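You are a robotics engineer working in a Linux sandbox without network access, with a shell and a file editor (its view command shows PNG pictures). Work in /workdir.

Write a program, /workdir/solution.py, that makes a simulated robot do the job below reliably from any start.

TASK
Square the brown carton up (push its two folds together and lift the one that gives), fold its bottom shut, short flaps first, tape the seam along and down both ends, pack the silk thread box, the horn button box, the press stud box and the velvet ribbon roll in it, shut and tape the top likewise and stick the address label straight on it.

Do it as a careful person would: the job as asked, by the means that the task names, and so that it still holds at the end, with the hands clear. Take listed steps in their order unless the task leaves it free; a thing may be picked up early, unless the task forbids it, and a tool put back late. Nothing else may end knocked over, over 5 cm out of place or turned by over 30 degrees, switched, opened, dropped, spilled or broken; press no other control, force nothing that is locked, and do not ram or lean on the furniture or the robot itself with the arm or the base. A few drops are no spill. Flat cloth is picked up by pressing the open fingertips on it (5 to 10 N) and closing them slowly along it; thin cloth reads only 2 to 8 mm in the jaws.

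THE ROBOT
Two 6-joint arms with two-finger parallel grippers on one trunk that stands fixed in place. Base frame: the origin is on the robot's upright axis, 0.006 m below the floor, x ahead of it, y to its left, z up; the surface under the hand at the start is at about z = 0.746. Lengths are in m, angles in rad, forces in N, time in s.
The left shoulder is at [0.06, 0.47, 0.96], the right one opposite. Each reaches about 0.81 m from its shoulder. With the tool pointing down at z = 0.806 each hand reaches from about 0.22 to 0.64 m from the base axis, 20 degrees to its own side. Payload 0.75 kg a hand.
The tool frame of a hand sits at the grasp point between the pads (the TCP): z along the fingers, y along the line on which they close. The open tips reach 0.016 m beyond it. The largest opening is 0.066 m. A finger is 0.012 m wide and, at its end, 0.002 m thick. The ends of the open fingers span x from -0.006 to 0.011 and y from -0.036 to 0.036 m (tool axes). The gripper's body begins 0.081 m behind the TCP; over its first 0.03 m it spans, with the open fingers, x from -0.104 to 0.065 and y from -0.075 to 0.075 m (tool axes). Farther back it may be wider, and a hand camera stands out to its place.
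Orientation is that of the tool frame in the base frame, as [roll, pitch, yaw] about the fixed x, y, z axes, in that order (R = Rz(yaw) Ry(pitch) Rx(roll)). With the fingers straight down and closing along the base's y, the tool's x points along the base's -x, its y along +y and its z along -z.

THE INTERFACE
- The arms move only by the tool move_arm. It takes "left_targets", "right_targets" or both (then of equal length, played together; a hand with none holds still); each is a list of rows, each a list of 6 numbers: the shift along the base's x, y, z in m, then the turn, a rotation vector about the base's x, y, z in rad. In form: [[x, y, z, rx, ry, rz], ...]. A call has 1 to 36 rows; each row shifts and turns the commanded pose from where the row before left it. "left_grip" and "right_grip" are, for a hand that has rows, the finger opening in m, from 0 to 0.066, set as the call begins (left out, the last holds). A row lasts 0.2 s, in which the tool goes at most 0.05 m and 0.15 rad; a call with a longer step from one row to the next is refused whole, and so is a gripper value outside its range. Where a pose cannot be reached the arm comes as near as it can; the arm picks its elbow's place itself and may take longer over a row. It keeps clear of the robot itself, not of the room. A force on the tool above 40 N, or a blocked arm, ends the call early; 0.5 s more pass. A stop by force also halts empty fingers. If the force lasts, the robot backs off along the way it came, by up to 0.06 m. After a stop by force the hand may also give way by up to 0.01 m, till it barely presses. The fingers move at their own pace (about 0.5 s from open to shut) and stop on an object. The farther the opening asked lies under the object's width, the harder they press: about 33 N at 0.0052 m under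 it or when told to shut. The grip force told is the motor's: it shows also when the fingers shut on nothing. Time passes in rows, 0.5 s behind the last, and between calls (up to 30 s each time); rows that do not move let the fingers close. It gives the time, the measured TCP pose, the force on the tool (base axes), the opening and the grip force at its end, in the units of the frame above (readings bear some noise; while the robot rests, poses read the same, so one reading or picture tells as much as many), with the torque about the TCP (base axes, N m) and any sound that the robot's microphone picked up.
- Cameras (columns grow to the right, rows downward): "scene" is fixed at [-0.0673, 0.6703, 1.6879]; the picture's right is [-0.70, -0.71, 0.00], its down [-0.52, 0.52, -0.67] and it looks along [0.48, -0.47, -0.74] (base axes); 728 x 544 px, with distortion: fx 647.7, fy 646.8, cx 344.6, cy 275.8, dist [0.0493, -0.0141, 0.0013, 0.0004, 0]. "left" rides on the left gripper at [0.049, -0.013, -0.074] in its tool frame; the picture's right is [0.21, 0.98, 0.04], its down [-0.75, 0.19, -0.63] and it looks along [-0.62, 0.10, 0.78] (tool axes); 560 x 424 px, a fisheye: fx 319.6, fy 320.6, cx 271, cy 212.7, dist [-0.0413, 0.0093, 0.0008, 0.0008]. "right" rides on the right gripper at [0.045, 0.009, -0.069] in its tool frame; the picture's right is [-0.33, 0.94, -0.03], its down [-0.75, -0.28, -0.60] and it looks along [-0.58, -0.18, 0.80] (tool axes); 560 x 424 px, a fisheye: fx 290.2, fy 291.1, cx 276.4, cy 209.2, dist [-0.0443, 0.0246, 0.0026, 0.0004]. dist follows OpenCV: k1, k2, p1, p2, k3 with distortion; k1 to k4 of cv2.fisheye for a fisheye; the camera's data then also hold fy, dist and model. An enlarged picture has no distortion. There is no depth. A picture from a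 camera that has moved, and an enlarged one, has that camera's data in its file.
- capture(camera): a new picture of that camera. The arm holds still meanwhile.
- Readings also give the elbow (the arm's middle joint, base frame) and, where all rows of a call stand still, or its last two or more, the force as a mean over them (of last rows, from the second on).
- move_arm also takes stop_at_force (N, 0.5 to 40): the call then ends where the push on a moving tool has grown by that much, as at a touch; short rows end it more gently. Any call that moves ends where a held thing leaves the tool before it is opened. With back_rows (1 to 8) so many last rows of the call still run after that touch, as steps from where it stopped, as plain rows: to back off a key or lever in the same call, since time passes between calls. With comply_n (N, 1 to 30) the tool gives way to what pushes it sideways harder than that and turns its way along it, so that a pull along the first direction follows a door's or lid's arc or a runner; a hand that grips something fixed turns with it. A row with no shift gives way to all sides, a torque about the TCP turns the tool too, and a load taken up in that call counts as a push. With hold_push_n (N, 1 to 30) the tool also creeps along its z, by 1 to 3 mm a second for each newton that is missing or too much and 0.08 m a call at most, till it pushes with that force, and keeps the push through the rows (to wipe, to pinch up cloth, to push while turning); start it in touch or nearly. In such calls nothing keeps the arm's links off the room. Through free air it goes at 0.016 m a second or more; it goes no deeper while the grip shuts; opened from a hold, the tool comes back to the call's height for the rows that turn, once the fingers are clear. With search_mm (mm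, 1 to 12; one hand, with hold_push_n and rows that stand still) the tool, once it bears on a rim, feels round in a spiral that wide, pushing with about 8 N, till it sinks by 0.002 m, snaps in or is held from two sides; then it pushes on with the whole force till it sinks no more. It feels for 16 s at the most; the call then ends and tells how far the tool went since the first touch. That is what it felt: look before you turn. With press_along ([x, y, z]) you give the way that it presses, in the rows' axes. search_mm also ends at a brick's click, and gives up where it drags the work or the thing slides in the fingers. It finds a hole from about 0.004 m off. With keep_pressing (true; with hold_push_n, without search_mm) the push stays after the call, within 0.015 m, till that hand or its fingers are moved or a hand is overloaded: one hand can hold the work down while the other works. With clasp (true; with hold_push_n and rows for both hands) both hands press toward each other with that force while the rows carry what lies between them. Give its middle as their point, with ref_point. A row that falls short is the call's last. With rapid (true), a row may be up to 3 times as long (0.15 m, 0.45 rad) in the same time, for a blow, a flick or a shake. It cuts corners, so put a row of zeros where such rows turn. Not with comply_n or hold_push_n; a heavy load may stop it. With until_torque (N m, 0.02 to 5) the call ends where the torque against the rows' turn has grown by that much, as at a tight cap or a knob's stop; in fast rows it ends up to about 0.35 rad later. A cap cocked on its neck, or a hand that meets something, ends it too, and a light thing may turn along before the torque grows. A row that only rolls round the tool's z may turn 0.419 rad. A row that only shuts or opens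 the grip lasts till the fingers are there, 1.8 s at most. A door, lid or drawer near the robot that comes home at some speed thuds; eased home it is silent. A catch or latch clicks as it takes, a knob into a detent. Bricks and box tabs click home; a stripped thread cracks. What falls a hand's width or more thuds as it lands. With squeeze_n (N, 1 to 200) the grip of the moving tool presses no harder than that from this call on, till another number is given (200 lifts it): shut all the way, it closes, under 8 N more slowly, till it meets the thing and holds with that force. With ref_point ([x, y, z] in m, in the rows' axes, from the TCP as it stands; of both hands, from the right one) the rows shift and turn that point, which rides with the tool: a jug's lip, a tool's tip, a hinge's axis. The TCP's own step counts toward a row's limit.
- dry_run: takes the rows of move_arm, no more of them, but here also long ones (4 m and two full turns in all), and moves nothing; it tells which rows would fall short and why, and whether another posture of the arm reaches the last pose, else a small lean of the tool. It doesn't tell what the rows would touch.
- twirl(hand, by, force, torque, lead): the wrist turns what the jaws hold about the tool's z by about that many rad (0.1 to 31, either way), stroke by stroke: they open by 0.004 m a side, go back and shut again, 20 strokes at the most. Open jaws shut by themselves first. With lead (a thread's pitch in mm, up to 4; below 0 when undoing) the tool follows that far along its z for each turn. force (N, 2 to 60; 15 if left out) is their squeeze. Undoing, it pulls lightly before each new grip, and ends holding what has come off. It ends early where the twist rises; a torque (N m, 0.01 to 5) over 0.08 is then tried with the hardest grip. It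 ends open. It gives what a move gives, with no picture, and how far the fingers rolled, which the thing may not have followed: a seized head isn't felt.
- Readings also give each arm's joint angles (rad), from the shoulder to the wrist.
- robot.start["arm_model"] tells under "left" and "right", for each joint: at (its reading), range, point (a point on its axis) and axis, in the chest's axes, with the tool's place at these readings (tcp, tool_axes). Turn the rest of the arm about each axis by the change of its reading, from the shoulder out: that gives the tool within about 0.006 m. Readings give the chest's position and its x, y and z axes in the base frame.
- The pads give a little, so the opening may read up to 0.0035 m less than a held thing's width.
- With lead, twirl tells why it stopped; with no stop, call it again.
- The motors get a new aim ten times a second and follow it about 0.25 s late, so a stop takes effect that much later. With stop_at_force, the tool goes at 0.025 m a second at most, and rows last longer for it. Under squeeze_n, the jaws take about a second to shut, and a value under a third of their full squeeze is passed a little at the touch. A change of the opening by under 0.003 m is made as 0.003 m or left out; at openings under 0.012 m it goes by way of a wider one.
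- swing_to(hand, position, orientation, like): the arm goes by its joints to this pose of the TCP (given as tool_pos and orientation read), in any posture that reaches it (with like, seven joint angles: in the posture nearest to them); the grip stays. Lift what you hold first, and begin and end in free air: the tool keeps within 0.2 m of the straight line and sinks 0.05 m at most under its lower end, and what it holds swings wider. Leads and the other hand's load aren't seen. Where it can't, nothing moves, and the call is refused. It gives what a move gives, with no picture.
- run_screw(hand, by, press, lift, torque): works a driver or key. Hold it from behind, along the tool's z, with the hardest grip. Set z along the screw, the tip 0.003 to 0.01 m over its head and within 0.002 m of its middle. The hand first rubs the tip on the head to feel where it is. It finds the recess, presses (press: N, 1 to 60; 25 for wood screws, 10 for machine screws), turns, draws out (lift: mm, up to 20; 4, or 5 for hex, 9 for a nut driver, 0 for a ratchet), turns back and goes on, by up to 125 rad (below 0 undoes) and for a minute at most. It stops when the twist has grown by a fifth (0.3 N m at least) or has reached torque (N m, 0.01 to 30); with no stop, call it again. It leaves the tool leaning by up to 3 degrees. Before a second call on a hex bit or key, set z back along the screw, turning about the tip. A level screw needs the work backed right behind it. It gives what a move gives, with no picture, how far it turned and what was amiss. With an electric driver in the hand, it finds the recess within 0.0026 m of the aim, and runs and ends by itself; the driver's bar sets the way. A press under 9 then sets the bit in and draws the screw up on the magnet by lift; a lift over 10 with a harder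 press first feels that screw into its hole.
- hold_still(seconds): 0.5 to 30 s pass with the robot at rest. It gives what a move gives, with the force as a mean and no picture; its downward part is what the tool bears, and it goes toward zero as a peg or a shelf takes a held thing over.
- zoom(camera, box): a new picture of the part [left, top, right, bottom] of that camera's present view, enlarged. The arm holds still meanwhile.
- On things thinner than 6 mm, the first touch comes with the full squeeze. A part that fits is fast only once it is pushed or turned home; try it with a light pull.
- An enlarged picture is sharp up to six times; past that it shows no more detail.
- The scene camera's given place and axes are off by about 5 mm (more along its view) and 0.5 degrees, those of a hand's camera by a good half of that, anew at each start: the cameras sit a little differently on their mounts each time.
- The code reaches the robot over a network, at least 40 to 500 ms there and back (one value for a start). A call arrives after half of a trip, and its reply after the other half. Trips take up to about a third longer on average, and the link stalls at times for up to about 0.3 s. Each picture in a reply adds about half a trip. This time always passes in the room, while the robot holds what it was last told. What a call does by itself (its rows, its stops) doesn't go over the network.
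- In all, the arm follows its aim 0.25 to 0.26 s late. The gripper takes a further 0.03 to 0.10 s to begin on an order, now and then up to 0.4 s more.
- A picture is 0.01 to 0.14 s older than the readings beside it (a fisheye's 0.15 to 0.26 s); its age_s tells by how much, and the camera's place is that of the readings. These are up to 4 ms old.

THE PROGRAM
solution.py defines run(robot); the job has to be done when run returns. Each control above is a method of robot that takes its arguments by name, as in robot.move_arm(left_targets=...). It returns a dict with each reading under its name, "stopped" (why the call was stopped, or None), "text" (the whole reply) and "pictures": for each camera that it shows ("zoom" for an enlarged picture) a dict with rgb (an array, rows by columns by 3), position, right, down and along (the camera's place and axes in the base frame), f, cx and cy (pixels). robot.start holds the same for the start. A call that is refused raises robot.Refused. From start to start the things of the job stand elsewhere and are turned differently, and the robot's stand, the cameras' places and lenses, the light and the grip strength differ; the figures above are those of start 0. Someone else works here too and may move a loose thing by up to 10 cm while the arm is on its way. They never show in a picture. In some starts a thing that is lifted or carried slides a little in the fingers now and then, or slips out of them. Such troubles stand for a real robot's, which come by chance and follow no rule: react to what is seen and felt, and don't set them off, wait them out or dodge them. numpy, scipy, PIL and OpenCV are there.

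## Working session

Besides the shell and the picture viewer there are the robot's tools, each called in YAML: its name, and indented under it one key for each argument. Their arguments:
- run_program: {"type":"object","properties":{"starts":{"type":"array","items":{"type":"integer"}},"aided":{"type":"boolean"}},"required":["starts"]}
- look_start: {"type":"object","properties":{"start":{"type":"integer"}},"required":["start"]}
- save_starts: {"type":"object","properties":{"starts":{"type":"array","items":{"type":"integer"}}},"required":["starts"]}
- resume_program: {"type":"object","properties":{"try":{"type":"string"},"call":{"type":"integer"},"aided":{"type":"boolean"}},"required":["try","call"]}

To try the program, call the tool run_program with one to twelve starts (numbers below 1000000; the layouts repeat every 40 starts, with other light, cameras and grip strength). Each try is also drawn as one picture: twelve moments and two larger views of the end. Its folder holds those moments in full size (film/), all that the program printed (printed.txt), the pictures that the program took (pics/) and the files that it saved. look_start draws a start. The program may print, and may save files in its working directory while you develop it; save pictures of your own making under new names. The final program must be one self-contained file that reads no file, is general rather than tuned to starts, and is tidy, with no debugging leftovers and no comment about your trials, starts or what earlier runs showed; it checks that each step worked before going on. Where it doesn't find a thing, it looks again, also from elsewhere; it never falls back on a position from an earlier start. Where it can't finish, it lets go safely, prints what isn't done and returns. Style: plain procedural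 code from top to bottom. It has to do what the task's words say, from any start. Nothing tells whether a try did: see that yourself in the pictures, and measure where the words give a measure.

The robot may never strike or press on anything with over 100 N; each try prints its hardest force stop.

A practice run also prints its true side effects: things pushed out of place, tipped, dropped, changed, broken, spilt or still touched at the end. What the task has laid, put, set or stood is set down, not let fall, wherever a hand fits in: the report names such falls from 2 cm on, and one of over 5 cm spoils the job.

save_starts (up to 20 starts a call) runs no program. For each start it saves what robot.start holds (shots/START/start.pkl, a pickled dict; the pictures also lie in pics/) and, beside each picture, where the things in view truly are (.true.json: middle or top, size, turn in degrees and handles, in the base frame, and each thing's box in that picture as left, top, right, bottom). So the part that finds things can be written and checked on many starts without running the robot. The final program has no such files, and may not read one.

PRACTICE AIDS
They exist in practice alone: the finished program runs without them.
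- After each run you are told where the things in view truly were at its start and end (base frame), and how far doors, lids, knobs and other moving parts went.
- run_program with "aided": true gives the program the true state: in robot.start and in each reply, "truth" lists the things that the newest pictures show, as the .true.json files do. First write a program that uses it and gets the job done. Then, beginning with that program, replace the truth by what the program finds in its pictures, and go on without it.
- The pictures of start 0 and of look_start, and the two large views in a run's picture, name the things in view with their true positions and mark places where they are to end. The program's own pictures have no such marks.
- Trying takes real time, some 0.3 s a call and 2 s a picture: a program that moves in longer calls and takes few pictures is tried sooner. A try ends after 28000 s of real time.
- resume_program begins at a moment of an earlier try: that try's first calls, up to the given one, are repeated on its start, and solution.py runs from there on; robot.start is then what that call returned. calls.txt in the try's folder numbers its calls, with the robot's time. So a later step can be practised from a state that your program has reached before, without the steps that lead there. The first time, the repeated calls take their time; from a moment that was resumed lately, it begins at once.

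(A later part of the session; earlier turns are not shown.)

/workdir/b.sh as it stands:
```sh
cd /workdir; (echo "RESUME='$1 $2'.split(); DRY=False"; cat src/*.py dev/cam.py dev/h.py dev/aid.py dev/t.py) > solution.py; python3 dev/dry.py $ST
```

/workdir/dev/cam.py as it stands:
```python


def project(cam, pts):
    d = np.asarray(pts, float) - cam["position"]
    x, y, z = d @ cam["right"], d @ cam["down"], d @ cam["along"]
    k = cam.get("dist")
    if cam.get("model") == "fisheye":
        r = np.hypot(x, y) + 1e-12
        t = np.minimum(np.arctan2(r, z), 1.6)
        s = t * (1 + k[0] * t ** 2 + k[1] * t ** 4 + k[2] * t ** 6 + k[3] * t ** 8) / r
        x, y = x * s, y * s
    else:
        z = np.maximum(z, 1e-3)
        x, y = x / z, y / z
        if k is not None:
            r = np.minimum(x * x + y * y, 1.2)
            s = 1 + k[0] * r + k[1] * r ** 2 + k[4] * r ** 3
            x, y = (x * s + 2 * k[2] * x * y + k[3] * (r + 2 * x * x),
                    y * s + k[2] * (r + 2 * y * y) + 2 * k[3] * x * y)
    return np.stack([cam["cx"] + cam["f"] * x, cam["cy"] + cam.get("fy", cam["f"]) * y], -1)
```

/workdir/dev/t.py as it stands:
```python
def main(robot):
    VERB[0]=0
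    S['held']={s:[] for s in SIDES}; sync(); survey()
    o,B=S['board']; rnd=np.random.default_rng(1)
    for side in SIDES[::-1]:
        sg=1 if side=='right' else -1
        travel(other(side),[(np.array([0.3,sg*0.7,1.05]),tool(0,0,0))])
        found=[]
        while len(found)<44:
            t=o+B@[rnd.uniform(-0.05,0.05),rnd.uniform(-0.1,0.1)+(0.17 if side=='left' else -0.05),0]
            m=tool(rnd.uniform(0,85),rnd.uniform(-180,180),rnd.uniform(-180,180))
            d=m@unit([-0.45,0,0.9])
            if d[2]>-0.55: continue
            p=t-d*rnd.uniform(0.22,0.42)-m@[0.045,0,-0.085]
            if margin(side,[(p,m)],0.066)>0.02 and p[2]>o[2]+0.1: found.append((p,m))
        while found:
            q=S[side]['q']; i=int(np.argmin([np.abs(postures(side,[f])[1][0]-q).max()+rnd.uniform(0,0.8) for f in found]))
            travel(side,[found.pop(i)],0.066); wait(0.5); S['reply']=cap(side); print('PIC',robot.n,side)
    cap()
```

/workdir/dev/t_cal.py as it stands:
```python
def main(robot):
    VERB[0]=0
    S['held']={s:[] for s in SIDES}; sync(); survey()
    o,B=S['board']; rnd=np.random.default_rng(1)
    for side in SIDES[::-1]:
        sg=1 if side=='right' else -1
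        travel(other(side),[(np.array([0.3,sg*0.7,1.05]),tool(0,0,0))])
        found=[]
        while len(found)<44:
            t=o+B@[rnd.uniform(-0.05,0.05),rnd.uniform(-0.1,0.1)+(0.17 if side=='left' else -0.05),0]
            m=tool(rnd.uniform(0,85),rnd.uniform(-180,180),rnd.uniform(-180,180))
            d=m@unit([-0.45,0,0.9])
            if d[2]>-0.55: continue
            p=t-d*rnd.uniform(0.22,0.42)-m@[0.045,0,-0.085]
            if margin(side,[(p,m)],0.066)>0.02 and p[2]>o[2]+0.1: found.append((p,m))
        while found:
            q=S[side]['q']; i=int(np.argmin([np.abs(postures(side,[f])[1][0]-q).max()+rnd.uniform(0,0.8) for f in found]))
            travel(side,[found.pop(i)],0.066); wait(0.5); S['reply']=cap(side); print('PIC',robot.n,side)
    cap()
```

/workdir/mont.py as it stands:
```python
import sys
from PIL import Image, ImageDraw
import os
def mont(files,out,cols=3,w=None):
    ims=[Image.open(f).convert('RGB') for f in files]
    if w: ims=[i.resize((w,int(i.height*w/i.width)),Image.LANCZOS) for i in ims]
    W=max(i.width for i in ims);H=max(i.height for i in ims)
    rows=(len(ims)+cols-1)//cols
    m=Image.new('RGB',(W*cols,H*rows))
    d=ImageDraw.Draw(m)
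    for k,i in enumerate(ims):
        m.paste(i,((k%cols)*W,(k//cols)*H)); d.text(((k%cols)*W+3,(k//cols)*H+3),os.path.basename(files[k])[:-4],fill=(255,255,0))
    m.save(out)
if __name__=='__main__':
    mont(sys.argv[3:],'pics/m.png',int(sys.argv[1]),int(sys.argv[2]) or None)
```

run_program:
  starts: [9,3,7,10,12,18]
  aided: true

```text
start 9: the program crashed; ended at 9 s after 6 calls; force stops 0; side effects: none; picture: runs/085_start9/film.png
truly, at the start (base frame, m): brown carton middle [0.449, -0.078, 0.745], turned -93.0 degrees; silk thread box middle [0.343, 0.147, 0.76], turned -145.0 degrees; brown carton inside top [0.405, -0.076, 0.821], turned -93.0 degrees; horn button box middle [0.376, 0.245, 0.759], turned 87.0 degrees; press stud box middle [0.566, 0.259, 0.757], turned 161.0 degrees; velvet ribbon roll middle [0.427, 0.128, 0.757], turned 50.0 degrees; address label middle [0.535, 0.143, 0.818], turned -93.0 degrees; label feeder middle [0.561, 0.142, 0.78], turned -93.0 degrees; brown carton front bottom flap middle [0.361, -0.074, 0.745], turned to 0.0 degrees (shut 90.0, open 0.0); brown carton left bottom flap middle [0.366, -0.044, 0.751], turned to 0.0 degrees (shut 90.0, open 0.0); brown carton back bottom flap middle [0.353, -0.223, 0.754], turned to 0.0 degrees (shut 90.0, open 0.0); brown carton left wall middle [0.451, -0.048, 0.751], turned to 2.0 degrees (shut 90.0, open 0.0); brown carton right bottom flap middle [0.356, -0.254, 0.747], turned to -0.0 degrees (shut 90.0, open 0.0); black project board middle [0.441, -0.153, 0.737], turned -93.0 degrees; brown carton back wall middle [0.442, -0.228, 0.754], turned to 178.0 degrees (shut 90.0, open 0.0); brown carton right wall middle [0.44, -0.258, 0.747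], turned to 2.0 degrees (shut 90.0, open 0.0)
truly, at the end (base frame, m): brown carton middle [0.449, -0.078, 0.745], turned -93.0 degrees; silk thread box middle [0.343, 0.147, 0.76], turned -145.0 degrees; brown carton inside top [0.405, -0.076, 0.821], turned -93.0 degrees; horn button box middle [0.376, 0.245, 0.759], turned 87.0 degrees; press stud box middle [0.566, 0.259, 0.757], turned 161.0 degrees; velvet ribbon roll middle [0.427, 0.128, 0.757], turned 50.0 degrees; address label middle [0.535, 0.143, 0.818], turned -93.0 degrees; brown carton back bottom flap middle [0.353, -0.223, 0.754], turned to 0.0 degrees (shut 90.0, open 0.0); brown carton back wall middle [0.442, -0.228, 0.754], turned to 178.0 degrees (shut 90.0, open 0.0); brown carton right bottom flap middle [0.356, -0.254, 0.747], turned to -0.0 degrees (shut 90.0, open 0.0); brown carton right wall middle [0.44, -0.258, 0.747], turned to 2.0 degrees (shut 90.0, open 0.0); black project board middle [0.441, -0.153, 0.737], turned -93.0 degrees; brown carton back top flap middle [0.531, -0.232, 0.754], turned to 0.0 degrees (shut 90.0, open 0.0); brown carton right top flap middle [0.525, -0.262, 0.747], turned to -0.0 degrees (shut 90.0, open 0.0); brown carton front bottom flap middle [0.361, -0.074, 0.745], turned to 0.0 degrees (shut 90.0, open 0.0); brown carton left bottom flap middle [0.366, -0.044, 0.751], turned to 0.0 degrees (shut 90.0, open 0.0)
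truly, parts that move: brown carton front bottom flap turns from 90 (shut) to 0 (open) degrees: 0 at the start, 0 to 0 on the way, 0 at the end; brown carton left bottom flap turns from 90 (shut) to 0 (open) degrees: 0 at the start, 0 to 0 on the way, 0 at the end; brown carton back bottom flap turns from 90 (shut) to 0 (open) degrees: 0 at the start, 0 to 0 on the way, 0 at the end; brown carton left wall turns from 90 (shut) to 0 (open) degrees: 2 at the start, 2 to 2 on the way, 2 at the end; brown carton right bottom flap turns from 90 (shut) to 0 (open) degrees: -0 at the start, -0 to -0 on the way, -0 at the end; brown carton back wall turns from 90 (shut) to 0 (open) degrees: 178 at the start, 178 to 178 on the way, 178 at the end; brown carton right wall turns from 90 (shut) to 0 (open) degrees: 2 at the start, 2 to 2 on the way, 2 at the end; brown carton left top flap turns from 90 (shut) to 0 (open) degrees: 0 at the start, 0 to 0 on the way, 0 at the end
PIC 6 right
Traceback (most recent call last):
  File "solution.py", line 1344, in run
  File "solution.py", line 1519, in main
  File "solution.py", line 443, in travel
  File "solution.py", line 388, in resting
  File "solution.py", line 128, in width
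KeyError: 'left_grip_width'

Traceback (most recent call last):
  File "solution.py", line 1346, in run
    finally: S['robot'].dump(); print('END',S['robot'].n,round(S['reply']['time'])); print(' '*3000)
                                                               ~~~~~~~~~~^^^^^^^^
KeyError: 'time'

start 3: the program crashed; ended at 11 s after 6 calls; force stops 0; side effects: none; picture: runs/085_start3/film.png
truly, at the start (base frame, m): brown carton middle [0.525, -0.159, 0.76], turned -88.0 degrees; silk thread box middle [0.387, 0.015, 0.774], turned -145.0 degrees; brown carton inside top [0.48, -0.16, 0.837], turned -88.0 degrees; horn button box middle [0.391, 0.123, 0.773], turned 69.0 degrees; press stud box middle [0.481, 0.133, 0.771], turned -160.0 degrees; velvet ribbon roll middle [0.485, 0.036, 0.772], turned -160.0 degrees; address label middle [0.591, 0.069, 0.834], turned -88.0 degrees; brown carton left bottom flap middle [0.439, -0.132, 0.767], turned to 0.0 degrees (shut 90.0, open 0.0); brown carton front bottom flap middle [0.436, -0.162, 0.76], turned to 0.0 degrees (shut 90.0, open 0.0); brown carton back bottom flap middle [0.441, -0.312, 0.769], turned to 0.0 degrees (shut 90.0, open 0.0); brown carton left wall middle [0.524, -0.129, 0.767], turned to 2.0 degrees (shut 90.0, open 0.0); black project board middle [0.522, -0.234, 0.752], turned -88.0 degrees; brown carton back wall middle [0.53, -0.309, 0.769], turned to 178.0 degrees (shut 90.0, open 0.0); brown carton left top flap middle [0.608, -0.125, 0.767], turned to 0.0 degrees (shut 90.0, open 0.0); brown carton front top flap middle [0.613, -0.155, 0.76], turned to 0.0 degrees (shut 90.0, open 0.0); brown carton back top flap middle [0.619, -0.305, 0.769], turned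 to 0.0 degrees (shut 90.0, open 0.0)
truly, at the end (base frame, m): brown carton middle [0.525, -0.159, 0.76], turned -88.0 degrees; silk thread box middle [0.387, 0.015, 0.774], turned -145.0 degrees; brown carton inside top [0.48, -0.16, 0.837], turned -88.0 degrees; horn button box middle [0.391, 0.123, 0.773], turned 69.0 degrees; press stud box middle [0.481, 0.133, 0.771], turned -160.0 degrees; velvet ribbon roll middle [0.485, 0.036, 0.772], turned -160.0 degrees; address label middle [0.591, 0.069, 0.834], turned -88.0 degrees; black project board middle [0.522, -0.234, 0.752], turned -88.0 degrees; brown carton front bottom flap middle [0.436, -0.162, 0.76], turned to 0.0 degrees (shut 90.0, open 0.0); brown carton back bottom flap middle [0.441, -0.312, 0.769], turned to 0.0 degrees (shut 90.0, open 0.0); brown carton back wall middle [0.53, -0.309, 0.769], turned to 178.0 degrees (shut 90.0, open 0.0); brown carton left bottom flap middle [0.439, -0.132, 0.767], turned to 0.0 degrees (shut 90.0, open 0.0); brown carton left wall middle [0.524, -0.129, 0.767], turned to 2.0 degrees (shut 90.0, open 0.0); brown carton front top flap middle [0.613, -0.155, 0.76], turned to 0.0 degrees (shut 90.0, open 0.0); brown carton back top flap middle [0.619, -0.305, 0.769], turned to 0.0 degrees (shut 90.0, open 0.0); brown carton left top flap middle [0.608, -0.125, 0.767], turned to 0.0 degrees (shut 90.0, open 0.0)
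truly, parts that move: brown carton left bottom flap turns from 90 (shut) to 0 (open) degrees: 0 at the start, 0 to 0 on the way, 0 at the end; brown carton front bottom flap turns from 90 (shut) to 0 (open) degrees: 0 at the start, 0 to 0 on the way, 0 at the end; brown carton back bottom flap turns from 90 (shut) to 0 (open) degrees: 0 at the start, 0 to 0 on the way, 0 at the end; brown carton left wall turns from 90 (shut) to 0 (open) degrees: 2 at the start, 2 to 2 on the way, 2 at the end; brown carton back wall turns from 90 (shut) to 0 (open) degrees: 178 at the start, 178 to 178 on the way, 178 at the end; brown carton left top flap turns from 90 (shut) to 0 (open) degrees: 0 at the start, 0 to 0 on the way, 0 at the end; brown carton front top flap turns from 90 (shut) to 0 (open) degrees: 0 at the start, 0 to 0 on the way, 0 at the end; brown carton back top flap turns from 90 (shut) to 0 (open) degrees: 0 at the start, 0 to 0 on the way, 0 at the end
PIC 6 right
Traceback (most recent call last):
  File "solution.py", line 1344, in run
  File "solution.py", line 1519, in main
  File "solution.py", line 443, in travel
  File "solution.py", line 388, in resting
  File "solution.py", line 128, in width
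KeyError: 'left_grip_width'

Traceback (most recent call last):
  File "solution.py", line 1346, in run
    finally: S['robot'].dump(); print('END',S['robot'].n,round(S['reply']['time'])); print(' '*3000)
                                                               ~~~~~~~~~~^^^^^^^^
KeyError: 'time'

start 7: the program crashed; ended at 11 s after 6 calls; force stops 0; side effects: none; picture: runs/085_start7/film.png
truly, at the start (base frame, m): brown carton middle [0.463, -0.104, 0.755], turned -96.0 degrees; silk thread box middle [0.341, 0.15, 0.769], turned -164.0 degrees; brown carton inside top [0.418, -0.099, 0.831], turned -96.0 degrees; horn button box middle [0.383, 0.252, 0.768], turned 92.0 degrees; press stud box middle [0.545, 0.231, 0.766], turned -151.0 degrees; velvet ribbon roll middle [0.431, 0.134, 0.768], turned 23.0 degrees; address label middle [0.559, 0.113, 0.828], turned -96.0 degrees; brown carton left bottom flap middle [0.381, -0.066, 0.761], turned to 0.0 degrees (shut 90.0, open 0.0); brown carton front bottom flap middle [0.374, -0.095, 0.755], turned to 0.0 degrees (shut 90.0, open 0.0); brown carton left wall middle [0.465, -0.074, 0.761], turned to 2.0 degrees (shut 90.0, open 0.0); brown carton back bottom flap middle [0.36, -0.244, 0.764], turned to 0.0 degrees (shut 90.0, open 0.0); black project board middle [0.45, -0.178, 0.747], turned -96.0 degrees; brown carton right bottom flap middle [0.361, -0.275, 0.757], turned to -0.0 degrees (shut 90.0, open 0.0); brown carton back wall middle [0.448, -0.253, 0.764], turned to 178.0 degrees (shut 90.0, open 0.0); brown carton right wall middle [0.445, -0.283, 0.757], turned to 2.0 degrees (shut 90.0, open 0.0); brown carton left top flap middle [0.55, -0.082, 0.761], turned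 to 0.0 degrees (shut 90.0, open 0.0)
truly, at the end (base frame, m): brown carton middle [0.463, -0.104, 0.755], turned -96.0 degrees; silk thread box middle [0.341, 0.15, 0.769], turned -164.0 degrees; brown carton inside top [0.418, -0.099, 0.831], turned -96.0 degrees; horn button box middle [0.383, 0.252, 0.768], turned 92.0 degrees; press stud box middle [0.545, 0.231, 0.766], turned -151.0 degrees; velvet ribbon roll middle [0.431, 0.134, 0.768], turned 23.0 degrees; address label middle [0.559, 0.113, 0.828], turned -96.0 degrees; brown carton back bottom flap middle [0.36, -0.244, 0.764], turned to 0.0 degrees (shut 90.0, open 0.0); brown carton right bottom flap middle [0.361, -0.275, 0.757], turned to -0.0 degrees (shut 90.0, open 0.0); brown carton front bottom flap middle [0.374, -0.095, 0.755], turned to 0.0 degrees (shut 90.0, open 0.0); brown carton back wall middle [0.448, -0.253, 0.764], turned to 178.0 degrees (shut 90.0, open 0.0); brown carton left bottom flap middle [0.381, -0.066, 0.761], turned to 0.0 degrees (shut 90.0, open 0.0); black project board middle [0.45, -0.178, 0.747], turned -96.0 degrees; brown carton right wall middle [0.445, -0.283, 0.757], turned to 2.0 degrees (shut 90.0, open 0.0); brown carton left wall middle [0.465, -0.074, 0.761], turned to 2.0 degrees (shut 90.0, open 0.0); brown carton back top flap middle [0.537, -0.261, 0.764], turned to 0.0 degrees (shut 90.0, open 0.0)
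truly, parts that move: brown carton left bottom flap turns from 90 (shut) to 0 (open) degrees: 0 at the start, 0 to 0 on the way, 0 at the end; brown carton front bottom flap turns from 90 (shut) to 0 (open) degrees: 0 at the start, 0 to 0 on the way, 0 at the end; brown carton left wall turns from 90 (shut) to 0 (open) degrees: 2 at the start, 2 to 2 on the way, 2 at the end; brown carton back bottom flap turns from 90 (shut) to 0 (open) degrees: 0 at the start, 0 to 0 on the way, 0 at the end; brown carton right bottom flap turns from 90 (shut) to 0 (open) degrees: -0 at the start, -0 to -0 on the way, -0 at the end; brown carton back wall turns from 90 (shut) to 0 (open) degrees: 178 at the start, 178 to 178 on the way, 178 at the end; brown carton right wall turns from 90 (shut) to 0 (open) degrees: 2 at the start, 2 to 2 on the way, 2 at the end; brown carton left top flap turns from 90 (shut) to 0 (open) degrees: 0 at the start, 0 to 0 on the way, 0 at the end
PIC 6 right
Traceback (most recent call last):
  File "solution.py", line 1344, in run
  File "solution.py", line 1519, in main
  File "solution.py", line 443, in travel
  File "solution.py", line 388, in resting
  File "solution.py", line 128, in width
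KeyError: 'left_grip_width'

Traceback (most recent call last):
  File "solution.py", line 1346, in run
    finally: S['robot'].dump(); print('END',S['robot'].n,round(S['reply']['time'])); print(' '*3000)
                                                               ~~~~~~~~~~^^^^^^^^
KeyError: 'time'

start 10: the program crashed; ended at 11 s after 6 calls; force stops 0; side effects: none; picture: runs/085_start10/film.png
truly, at the start (base frame, m): brown carton middle [0.47, -0.119, 0.745], turned -91.0 degrees; silk thread box middle [0.316, 0.05, 0.76], turned 107.0 degrees; brown carton inside top [0.425, -0.119, 0.822], turned -91.0 degrees; horn button box middle [0.354, 0.191, 0.759], turned 12.0 degrees; press stud box middle [0.531, 0.224, 0.757], turned -130.0 degrees; velvet ribbon roll middle [0.43, 0.082, 0.757], turned 91.0 degrees; address label middle [0.548, 0.105, 0.818], turned -91.0 degrees; brown carton left bottom flap middle [0.385, -0.088, 0.751], turned to 0.0 degrees (shut 90.0, open 0.0); brown carton front bottom flap middle [0.381, -0.118, 0.745], turned to 0.0 degrees (shut 90.0, open 0.0); brown carton back bottom flap middle [0.379, -0.268, 0.754], turned to 0.0 degrees (shut 90.0, open 0.0); brown carton left wall middle [0.47, -0.089, 0.751], turned to 2.0 degrees (shut 90.0, open 0.0); black project board middle [0.464, -0.194, 0.737], turned -91.0 degrees; brown carton right bottom flap middle [0.382, -0.298, 0.747], turned to -0.0 degrees (shut 90.0, open 0.0); brown carton back wall middle [0.468, -0.269, 0.754], turned to 178.0 degrees (shut 90.0, open 0.0); brown carton right wall middle [0.467, -0.299, 0.747], turned to 2.0 degrees (shut 90.0, open 0.0); brown carton left top flap middle [0.555, -0.09, 0.751], turned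 to 0.0 degrees (shut 90.0, open 0.0)
truly, at the end (base frame, m): brown carton middle [0.47, -0.119, 0.745], turned -91.0 degrees; silk thread box middle [0.316, 0.05, 0.76], turned 107.0 degrees; brown carton inside top [0.425, -0.119, 0.822], turned -91.0 degrees; horn button box middle [0.354, 0.191, 0.759], turned 12.0 degrees; press stud box middle [0.531, 0.224, 0.757], turned -130.0 degrees; velvet ribbon roll middle [0.43, 0.082, 0.757], turned 91.0 degrees; address label middle [0.548, 0.105, 0.818], turned -91.0 degrees; brown carton left bottom flap middle [0.385, -0.088, 0.751], turned to 0.0 degrees (shut 90.0, open 0.0); brown carton front bottom flap middle [0.381, -0.118, 0.745], turned to 0.0 degrees (shut 90.0, open 0.0); brown carton left wall middle [0.47, -0.089, 0.751], turned to 2.0 degrees (shut 90.0, open 0.0); black project board middle [0.464, -0.194, 0.737], turned -91.0 degrees; brown carton back bottom flap middle [0.379, -0.268, 0.754], turned to 0.0 degrees (shut 90.0, open 0.0); brown carton left top flap middle [0.555, -0.09, 0.751], turned to 0.0 degrees (shut 90.0, open 0.0); brown carton back wall middle [0.468, -0.269, 0.754], turned to 178.0 degrees (shut 90.0, open 0.0); brown carton front top flap middle [0.559, -0.12, 0.745], turned to 0.0 degrees (shut 90.0, open 0.0); brown carton right bottom flap middle [0.382, -0.298, 0.747], turned to -0.0 degrees (shut 90.0, open 0.0)
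truly, parts that move: brown carton left bottom flap turns from 90 (shut) to 0 (open) degrees: 0 at the start, 0 to 0 on the way, 0 at the end; brown carton front bottom flap turns from 90 (shut) to 0 (open) degrees: 0 at the start, 0 to 0 on the way, 0 at the end; brown carton back bottom flap turns from 90 (shut) to 0 (open) degrees: 0 at the start, 0 to 0 on the way, 0 at the end; brown carton left wall turns from 90 (shut) to 0 (open) degrees: 2 at the start, 2 to 2 on the way, 2 at the end; brown carton right bottom flap turns from 90 (shut) to 0 (open) degrees: -0 at the start, -0 to -0 on the way, -0 at the end; brown carton back wall turns from 90 (shut) to 0 (open) degrees: 178 at the start, 178 to 178 on the way, 178 at the end; brown carton right wall turns from 90 (shut) to 0 (open) degrees: 2 at the start, 2 to 2 on the way, 2 at the end; brown carton left top flap turns from 90 (shut) to 0 (open) degrees: 0 at the start, 0 to 0 on the way, 0 at the end
PIC 6 right
Traceback (most recent call last):
  File "solution.py", line 1344, in run
  File "solution.py", line 1519, in main
  File "solution.py", line 443, in travel
  File "solution.py", line 388, in resting
  File "solution.py", line 128, in width
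KeyError: 'left_grip_width'

Traceback (most recent call last):
  File "solution.py", line 1346, in run
    finally: S['robot'].dump(); print('END',S['robot'].n,round(S['reply']['time'])); print(' '*3000)
                                                               ~~~~~~~~~~^^^^^^^^
KeyError: 'time'

start 12: the program crashed; ended at 10 s after 6 calls; force stops 0; side effects: none; picture: runs/085_start12/film.png
truly, at the start (base frame, m): brown carton middle [0.421, -0.134, 0.763], turned -100.0 degrees; silk thread box middle [0.321, 0.074, 0.777], turned 40.0 degrees; brown carton inside top [0.377, -0.126, 0.84], turned -100.0 degrees; horn button box middle [0.391, 0.228, 0.776], turned 178.0 degrees; press stud box middle [0.424, 0.124, 0.774], turned -109.0 degrees; velvet ribbon roll middle [0.396, 0.045, 0.776], turned 115.0 degrees; address label middle [0.534, 0.075, 0.836], turned -100.0 degrees; brown carton left bottom flap middle [0.342, -0.089, 0.769], turned to 0.0 degrees (shut 90.0, open 0.0); brown carton front bottom flap middle [0.333, -0.118, 0.763], turned to 0.0 degrees (shut 90.0, open 0.0); brown carton left wall middle [0.426, -0.104, 0.769], turned to 2.0 degrees (shut 90.0, open 0.0); brown carton back bottom flap middle [0.307, -0.266, 0.772], turned to 0.0 degrees (shut 90.0, open 0.0); black project board middle [0.403, -0.207, 0.755], turned -100.0 degrees; brown carton back wall middle [0.395, -0.281, 0.772], turned to 178.0 degrees (shut 90.0, open 0.0); brown carton left top flap middle [0.51, -0.119, 0.769], turned to 0.0 degrees (shut 90.0, open 0.0); brown carton front top flap middle [0.508, -0.149, 0.763], turned to 0.0 degrees (shut 90.0, open 0.0); brown carton back top flap middle [0.482, -0.297, 0.772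], turned to 0.0 degrees (shut 90.0, open 0.0)
truly, at the end (base frame, m): brown carton middle [0.421, -0.134, 0.763], turned -100.0 degrees; silk thread box middle [0.321, 0.074, 0.777], turned 40.0 degrees; brown carton inside top [0.377, -0.126, 0.84], turned -100.0 degrees; horn button box middle [0.391, 0.228, 0.776], turned 178.0 degrees; press stud box middle [0.424, 0.124, 0.774], turned -109.0 degrees; velvet ribbon roll middle [0.396, 0.045, 0.776], turned 115.0 degrees; address label middle [0.534, 0.075, 0.836], turned -100.0 degrees; brown carton left bottom flap middle [0.342, -0.089, 0.769], turned to 0.0 degrees (shut 90.0, open 0.0); brown carton front bottom flap middle [0.333, -0.118, 0.763], turned to 0.0 degrees (shut 90.0, open 0.0); brown carton left wall middle [0.426, -0.104, 0.769], turned to 2.0 degrees (shut 90.0, open 0.0); brown carton back bottom flap middle [0.307, -0.266, 0.772], turned to 0.0 degrees (shut 90.0, open 0.0); black project board middle [0.403, -0.207, 0.755], turned -100.0 degrees; brown carton back wall middle [0.395, -0.281, 0.772], turned to 178.0 degrees (shut 90.0, open 0.0); brown carton left top flap middle [0.51, -0.119, 0.769], turned to 0.0 degrees (shut 90.0, open 0.0); brown carton front top flap middle [0.508, -0.149, 0.763], turned to 0.0 degrees (shut 90.0, open 0.0); brown carton back top flap middle [0.482, -0.297, 0.772], turned to 0.0 degrees (shut 90.0, open 0.0)
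truly, parts that move: brown carton left bottom flap turns from 90 (shut) to 0 (open) degrees: 0 at the start, 0 to 0 on the way, 0 at the end; brown carton front bottom flap turns from 90 (shut) to 0 (open) degrees: 0 at the start, 0 to 0 on the way, 0 at the end; brown carton left wall turns from 90 (shut) to 0 (open) degrees: 2 at the start, 2 to 2 on the way, 2 at the end; brown carton back bottom flap turns from 90 (shut) to 0 (open) degrees: 0 at the start, 0 to 0 on the way, 0 at the end; brown carton back wall turns from 90 (shut) to 0 (open) degrees: 178 at the start, 178 to 178 on the way, 178 at the end; brown carton left top flap turns from 90 (shut) to 0 (open) degrees: 0 at the start, 0 to 0 on the way, 0 at the end; brown carton front top flap turns from 90 (shut) to 0 (open) degrees: 0 at the start, 0 to 0 on the way, 0 at the end; brown carton back top flap turns from 90 (shut) to 0 (open) degrees: 0 at the start, 0 to 0 on the way, 0 at the end
PIC 6 right
Traceback (most recent call last):
  File "solution.py", line 1344, in run
  File "solution.py", line 1519, in main
  File "solution.py", line 443, in travel
  File "solution.py", line 388, in resting
  File "solution.py", line 128, in width
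KeyError: 'left_grip_width'

Traceback (most recent call last):
  File "solution.py", line 1346, in run
    finally: S['robot'].dump(); print('END',S['robot'].n,round(S['reply']['time'])); print(' '*3000)
                                                               ~~~~~~~~~~^^^^^^^^
KeyError: 'time'

start 18: the program crashed; ended at 10 s after 6 calls; force stops 0; side effects: none; picture: runs/085_start18/film.png
truly, at the start (base frame, m): brown carton middle [0.456, -0.148, 0.754], turned -90.0 degrees; silk thread box middle [0.321, 0.037, 0.769], turned 91.0 degrees; brown carton inside top [0.412, -0.148, 0.83], turned -90.0 degrees; horn button box middle [0.31, 0.147, 0.768], turned -80.0 degrees; press stud box middle [0.404, 0.154, 0.766], turned -102.0 degrees; velvet ribbon roll middle [0.429, 0.048, 0.765], turned 74.0 degrees; address label middle [0.53, 0.076, 0.827], turned -89.0 degrees; brown carton left bottom flap middle [0.371, -0.118, 0.76], turned to 0.0 degrees (shut 90.0, open 0.0); brown carton front bottom flap middle [0.368, -0.148, 0.754], turned to 0.0 degrees (shut 90.0, open 0.0); brown carton left wall middle [0.456, -0.118, 0.76], turned to 2.0 degrees (shut 90.0, open 0.0); brown carton back bottom flap middle [0.368, -0.298, 0.763], turned to 0.0 degrees (shut 90.0, open 0.0); black project board middle [0.456, -0.226, 0.746], turned -89.0 degrees; brown carton back wall middle [0.457, -0.298, 0.763], turned to 178.0 degrees (shut 90.0, open 0.0); brown carton left top flap middle [0.541, -0.118, 0.76], turned to 0.0 degrees (shut 90.0, open 0.0); brown carton front top flap middle [0.545, -0.148, 0.754], turned to 0.0 degrees (shut 90.0, open 0.0); brown carton back top flap middle [0.545, -0.298, 0.763], turned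 to 0.0 degrees (shut 90.0, open 0.0)
truly, at the end (base frame, m): brown carton middle [0.456, -0.148, 0.754], turned -90.0 degrees; silk thread box middle [0.321, 0.037, 0.769], turned 91.0 degrees; brown carton inside top [0.412, -0.148, 0.83], turned -90.0 degrees; horn button box middle [0.31, 0.147, 0.768], turned -80.0 degrees; press stud box middle [0.404, 0.154, 0.766], turned -102.0 degrees; velvet ribbon roll middle [0.429, 0.048, 0.765], turned 74.0 degrees; address label middle [0.53, 0.076, 0.827], turned -89.0 degrees; brown carton back wall middle [0.457, -0.298, 0.763], turned to 178.0 degrees (shut 90.0, open 0.0); brown carton back bottom flap middle [0.368, -0.298, 0.763], turned to 0.0 degrees (shut 90.0, open 0.0); black project board middle [0.456, -0.226, 0.746], turned -89.0 degrees; brown carton back top flap middle [0.545, -0.298, 0.763], turned to 0.0 degrees (shut 90.0, open 0.0); brown carton front bottom flap middle [0.368, -0.148, 0.754], turned to 0.0 degrees (shut 90.0, open 0.0); brown carton left wall middle [0.456, -0.118, 0.76], turned to 2.0 degrees (shut 90.0, open 0.0); brown carton left bottom flap middle [0.371, -0.118, 0.76], turned to 0.0 degrees (shut 90.0, open 0.0); brown carton front top flap middle [0.545, -0.148, 0.754], turned to 0.0 degrees (shut 90.0, open 0.0); red tape gun middle [0.471, -0.546, 0.781], turned 11.0 degrees
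truly, parts that move: brown carton left bottom flap turns from 90 (shut) to 0 (open) degrees: 0 at the start, 0 to 0 on the way, 0 at the end; brown carton front bottom flap turns from 90 (shut) to 0 (open) degrees: 0 at the start, 0 to 0 on the way, 0 at the end; brown carton left wall turns from 90 (shut) to 0 (open) degrees: 2 at the start, 2 to 2 on the way, 2 at the end; brown carton back bottom flap turns from 90 (shut) to 0 (open) degrees: 0 at the start, 0 to 0 on the way, 0 at the end; brown carton back wall turns from 90 (shut) to 0 (open) degrees: 178 at the start, 178 to 178 on the way, 178 at the end; brown carton left top flap turns from 90 (shut) to 0 (open) degrees: 0 at the start, 0 to 0 on the way, 0 at the end; brown carton front top flap turns from 90 (shut) to 0 (open) degrees: 0 at the start, 0 to 0 on the way, 0 at the end; brown carton back top flap turns from 90 (shut) to 0 (open) degrees: 0 at the start, 0 to 0 on the way, 0 at the end
PIC 6 right
Traceback (most recent call last):
  File "solution.py", line 1344, in run
  File "solution.py", line 1519, in main
  File "solution.py", line 443, in travel
  File "solution.py", line 388, in resting
  File "solution.py", line 128, in width
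KeyError: 'left_grip_width'

Traceback (most recent call last):
  File "solution.py", line 1346, in run
    finally: S['robot'].dump(); print('END',S['robot'].n,round(S['reply']['time'])); print(' '*3000)
                                                               ~~~~~~~~~~^^^^^^^^
KeyError: 'time'
```

```bash
cd /workdir && sed -i "s/S\['reply'\]=cap(side)/cap(side)/" dev/t_cal.py; cp dev/t_cal.py dev/t.py; ST=9 sh b.sh; cat runs/085_start9/pics/*right.json | head -c 900; ls runs/085_start9/pics
```

```text
END 271 283
{"position": [0.2869, -0.1041, 1.1091], "right": [0.2709, 0.962, 0.0347], "down": [0.8041, -0.246, 0.5412], "along": [0.5292, -0.1188, -0.8402], "f": 295.3, "cx": 272.0, "cy": 220.6, "fy": 296.2, "dist": [-0.0215, 0.0081, 0.0035, -0.0002], "model": "fisheye", "age_s": 0.216}{"position": [0.366, -0.2197, 0.9691], "right": [0.2818, 0.9509, -0.1275], "down": [0.9021, -0.2174, 0.3727], "along": [0.3267, -0.22, -0.9192], "f": 295.3, "cx": 272.0, "cy": 220.6, "fy": 296.2, "dist": [-0.0215, 0.0081, 0.0035, -0.0002], "model": "fisheye", "age_s": 0.236}000_left.json
000_left.png
000_right.json
000_right.png
000_scene.json
000_scene.png
007_right.json
007_right.png
```

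run_program:
  starts: [9,3,12]
  aided: true

```text
start 9: the program ran to its end; ended at 379 s after 271 calls; force stops 0; side effects: none; picture: runs/086_start9/film.png
truly, at the start (base frame, m): brown carton middle [0.449, -0.078, 0.745], turned -93.0 degrees; silk thread box middle [0.343, 0.147, 0.76], turned -145.0 degrees; brown carton inside top [0.405, -0.076, 0.821], turned -93.0 degrees; horn button box middle [0.376, 0.245, 0.759], turned 87.0 degrees; press stud box middle [0.566, 0.259, 0.757], turned 161.0 degrees; velvet ribbon roll middle [0.427, 0.128, 0.757], turned 50.0 degrees; address label middle [0.535, 0.143, 0.818], turned -93.0 degrees; label feeder middle [0.561, 0.142, 0.78], turned -93.0 degrees; brown carton front bottom flap middle [0.361, -0.074, 0.745], turned to 0.0 degrees (shut 90.0, open 0.0); brown carton left bottom flap middle [0.366, -0.044, 0.751], turned to 0.0 degrees (shut 90.0, open 0.0); brown carton back bottom flap middle [0.353, -0.223, 0.754], turned to 0.0 degrees (shut 90.0, open 0.0); brown carton left wall middle [0.451, -0.048, 0.751], turned to 2.0 degrees (shut 90.0, open 0.0); brown carton right bottom flap middle [0.356, -0.254, 0.747], turned to -0.0 degrees (shut 90.0, open 0.0); black project board middle [0.441, -0.153, 0.737], turned -93.0 degrees; brown carton back wall middle [0.442, -0.228, 0.754], turned to 178.0 degrees (shut 90.0, open 0.0); brown carton right wall middle [0.44, -0.258, 0.747], turned to 2.0 degrees (shut 90.0, open 0.0)
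truly, at the end (base frame, m): brown carton middle [0.449, -0.078, 0.745], turned -93.0 degrees; silk thread box middle [0.343, 0.147, 0.76], turned -145.0 degrees; brown carton inside top [0.405, -0.076, 0.821], turned -93.0 degrees; horn button box middle [0.376, 0.245, 0.759], turned 87.0 degrees; press stud box middle [0.566, 0.259, 0.757], turned 161.0 degrees; velvet ribbon roll middle [0.427, 0.128, 0.757], turned 50.0 degrees; address label middle [0.535, 0.143, 0.818], turned -93.0 degrees; label feeder middle [0.561, 0.142, 0.78], turned -93.0 degrees; brown carton left top flap middle [0.536, -0.052, 0.751], turned to 0.0 degrees (shut 90.0, open 0.0); brown carton left wall middle [0.451, -0.048, 0.751], turned to 2.0 degrees (shut 90.0, open 0.0); brown carton front top flap middle [0.538, -0.082, 0.745], turned to 0.0 degrees (shut 90.0, open 0.0); carton leaflet middle [0.82, -0.059, 0.864], turned -89.0 degrees; brown carton left bottom flap middle [0.366, -0.044, 0.751], turned to 0.0 degrees (shut 90.0, open 0.0); brown carton front bottom flap middle [0.361, -0.074, 0.745], turned to 0.0 degrees (shut 90.0, open 0.0); black project board middle [0.441, -0.153, 0.737], turned -93.0 degrees; red tape gun middle [0.434, -0.474, 0.772], turned 7.0 degrees
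truly, parts that move: brown carton front bottom flap turns from 90 (shut) to 0 (open) degrees: 0 at the start, 0 to 0 on the way, 0 at the end; brown carton left bottom flap turns from 90 (shut) to 0 (open) degrees: 0 at the start, 0 to 0 on the way, 0 at the end; brown carton back bottom flap turns from 90 (shut) to 0 (open) degrees: 0 at the start, 0 to 0 on the way, 0 at the end; brown carton left wall turns from 90 (shut) to 0 (open) degrees: 2 at the start, 2 to 2 on the way, 2 at the end; brown carton right bottom flap turns from 90 (shut) to 0 (open) degrees: -0 at the start, -0 to -0 on the way, -0 at the end; brown carton back wall turns from 90 (shut) to 0 (open) degrees: 178 at the start, 178 to 178 on the way, 178 at the end; brown carton right wall turns from 90 (shut) to 0 (open) degrees: 2 at the start, 2 to 2 on the way, 2 at the end; brown carton left top flap turns from 90 (shut) to 0 (open) degrees: 0 at the start, 0 to 0 on the way, 0 at the end

start 3: the program ran to its end; ended at 413 s after 271 calls; force stops 0; side effects: none; picture: runs/086_start3/film.png
truly, at the start (base frame, m): brown carton middle [0.525, -0.159, 0.76], turned -88.0 degrees; silk thread box middle [0.387, 0.015, 0.774], turned -145.0 degrees; brown carton inside top [0.48, -0.16, 0.837], turned -88.0 degrees; horn button box middle [0.391, 0.123, 0.773], turned 69.0 degrees; press stud box middle [0.481, 0.133, 0.771], turned -160.0 degrees; velvet ribbon roll middle [0.485, 0.036, 0.772], turned -160.0 degrees; address label middle [0.591, 0.069, 0.834], turned -88.0 degrees; brown carton left bottom flap middle [0.439, -0.132, 0.767], turned to 0.0 degrees (shut 90.0, open 0.0); brown carton front bottom flap middle [0.436, -0.162, 0.76], turned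 to 0.0 degrees (shut 90.0, open 0.0); brown carton back bottom flap middle [0.441, -0.312, 0.769], turned to 0.0 degrees (shut 90.0, open 0.0); brown carton left wall middle [0.524, -0.129, 0.767], turned to 2.0 degrees (shut 90.0, open 0.0); black project board middle [0.522, -0.234, 0.752], turned -88.0 degrees; brown carton back wall middle [0.53, -0.309, 0.769], turned to 178.0 degrees (shut 90.0, open 0.0); brown carton left top flap middle [0.608, -0.125, 0.767], turned to 0.0 degrees (shut 90.0, open 0.0); brown carton front top flap middle [0.613, -0.155, 0.76], turned to 0.0 degrees (shut 90.0, open 0.0); brown carton back top flap middle [0.619, -0.305, 0.769], turned to 0.0 degrees (shut 90.0, open 0.0)
truly, at the end (base frame, m): brown carton middle [0.525, -0.159, 0.76], turned -88.0 degrees; silk thread box middle [0.387, 0.015, 0.774], turned -145.0 degrees; brown carton inside top [0.48, -0.16, 0.837], turned -88.0 degrees; horn button box middle [0.391, 0.123, 0.773], turned 69.0 degrees; press stud box middle [0.481, 0.133, 0.771], turned -160.0 degrees; velvet ribbon roll middle [0.485, 0.036, 0.772], turned -160.0 degrees; address label middle [0.591, 0.069, 0.834], turned -88.0 degrees; brown carton left bottom flap middle [0.439, -0.132, 0.767], turned to 0.0 degrees (shut 90.0, open 0.0); brown carton front bottom flap middle [0.436, -0.162, 0.76], turned to 0.0 degrees (shut 90.0, open 0.0); brown carton left wall middle [0.524, -0.129, 0.767], turned to 2.0 degrees (shut 90.0, open 0.0); brown carton back bottom flap middle [0.441, -0.312, 0.769], turned to 0.0 degrees (shut 90.0, open 0.0); black project board middle [0.522, -0.234, 0.752], turned -88.0 degrees; brown carton left top flap middle [0.608, -0.125, 0.767], turned to 0.0 degrees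 (shut 90.0, open 0.0); brown carton right bottom flap middle [0.446, -0.342, 0.763], turned to -0.0 degrees (shut 90.0, open 0.0); brown carton back wall middle [0.53, -0.309, 0.769], turned to 178.0 degrees (shut 90.0, open 0.0); brown carton front top flap middle [0.613, -0.155, 0.76], turned to 0.0 degrees (shut 90.0, open 0.0)
truly, parts that move: brown carton left bottom flap turns from 90 (shut) to 0 (open) degrees: 0 at the start, 0 to 0 on the way, 0 at the end; brown carton front bottom flap turns from 90 (shut) to 0 (open) degrees: 0 at the start, 0 to 0 on the way, 0 at the end; brown carton back bottom flap turns from 90 (shut) to 0 (open) degrees: 0 at the start, 0 to 0 on the way, 0 at the end; brown carton left wall turns from 90 (shut) to 0 (open) degrees: 2 at the start, 2 to 2 on the way, 2 at the end; brown carton back wall turns from 90 (shut) to 0 (open) degrees: 178 at the start, 178 to 178 on the way, 178 at the end; brown carton left top flap turns from 90 (shut) to 0 (open) degrees: 0 at the start, 0 to 0 on the way, 0 at the end; brown carton front top flap turns from 90 (shut) to 0 (open) degrees: 0 at the start, 0 to 0 on the way, 0 at the end; brown carton back top flap turns from 90 (shut) to 0 (open) degrees: 0 at the start, 0 to 0 on the way, 0 at the end

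start 12: the program ran to its end; ended at 341 s after 270 calls; force stops 0; side effects: none; picture: runs/086_start12/film.png
truly, at the start (base frame, m): brown carton middle [0.421, -0.134, 0.763], turned -100.0 degrees; silk thread box middle [0.321, 0.074, 0.777], turned 40.0 degrees; brown carton inside top [0.377, -0.126, 0.84], turned -100.0 degrees; horn button box middle [0.391, 0.228, 0.776], turned 178.0 degrees; press stud box middle [0.424, 0.124, 0.774], turned -109.0 degrees; velvet ribbon roll middle [0.396, 0.045, 0.776], turned 115.0 degrees; address label middle [0.534, 0.075, 0.836], turned -100.0 degrees; brown carton left bottom flap middle [0.342, -0.089, 0.769], turned to 0.0 degrees (shut 90.0, open 0.0); brown carton front bottom flap middle [0.333, -0.118, 0.763], turned to 0.0 degrees (shut 90.0, open 0.0); brown carton left wall middle [0.426, -0.104, 0.769], turned to 2.0 degrees (shut 90.0, open 0.0); brown carton back bottom flap middle [0.307, -0.266, 0.772], turned to 0.0 degrees (shut 90.0, open 0.0); black project board middle [0.403, -0.207, 0.755], turned -100.0 degrees; brown carton back wall middle [0.395, -0.281, 0.772], turned to 178.0 degrees (shut 90.0, open 0.0); brown carton left top flap middle [0.51, -0.119, 0.769], turned to 0.0 degrees (shut 90.0, open 0.0); brown carton front top flap middle [0.508, -0.149, 0.763], turned to 0.0 degrees (shut 90.0, open 0.0); brown carton back top flap middle [0.482, -0.297, 0.772], turned to 0.0 degrees (shut 90.0, open 0.0)
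truly, at the end (base frame, m): brown carton middle [0.421, -0.134, 0.763], turned -100.0 degrees; silk thread box middle [0.321, 0.074, 0.777], turned 40.0 degrees; brown carton inside top [0.377, -0.126, 0.84], turned -100.0 degrees; horn button box middle [0.391, 0.228, 0.776], turned 178.0 degrees; press stud box middle [0.424, 0.124, 0.774], turned -109.0 degrees; velvet ribbon roll middle [0.396, 0.045, 0.776], turned 115.0 degrees; address label middle [0.534, 0.075, 0.836], turned -100.0 degrees; label feeder middle [0.559, 0.07, 0.799], turned -100.0 degrees; brown carton left wall middle [0.426, -0.104, 0.769], turned to 2.0 degrees (shut 90.0, open 0.0); brown carton left top flap middle [0.51, -0.119, 0.769], turned to 0.0 degrees (shut 90.0, open 0.0); red tape gun middle [0.356, -0.525, 0.79], turned 0.0 degrees; brown carton left bottom flap middle [0.342, -0.089, 0.769], turned to 0.0 degrees (shut 90.0, open 0.0); brown carton front top flap middle [0.508, -0.149, 0.763], turned to 0.0 degrees (shut 90.0, open 0.0); brown carton front bottom flap middle [0.333, -0.118, 0.763], turned to 0.0 degrees (shut 90.0, open 0.0); black project board middle [0.403, -0.207, 0.755], turned -100.0 degrees
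truly, parts that move: brown carton left bottom flap turns from 90 (shut) to 0 (open) degrees: 0 at the start, 0 to 0 on the way, 0 at the end; brown carton front bottom flap turns from 90 (shut) to 0 (open) degrees: 0 at the start, 0 to 0 on the way, 0 at the end; brown carton left wall turns from 90 (shut) to 0 (open) degrees: 2 at the start, 2 to 2 on the way, 2 at the end; brown carton back bottom flap turns from 90 (shut) to 0 (open) degrees: 0 at the start, 0 to 0 on the way, 0 at the end; brown carton back wall turns from 90 (shut) to 0 (open) degrees: 178 at the start, 178 to 178 on the way, 178 at the end; brown carton left top flap turns from 90 (shut) to 0 (open) degrees: 0 at the start, 0 to 0 on the way, 0 at the end; brown carton front top flap turns from 90 (shut) to 0 (open) degrees: 0 at the start, 0 to 0 on the way, 0 at the end; brown carton back top flap turns from 90 (shut) to 0 (open) degrees: 0 at the start, 0 to 0 on the way, 0 at the end
```

```bash
cd /workdir; ls runs/086_start9/pics | wc -l; python3 mont.py 4 380 $(ls runs/086_start3/pics/*.png | awk 'NR%8==4'|head -12)
```

```text
184
```

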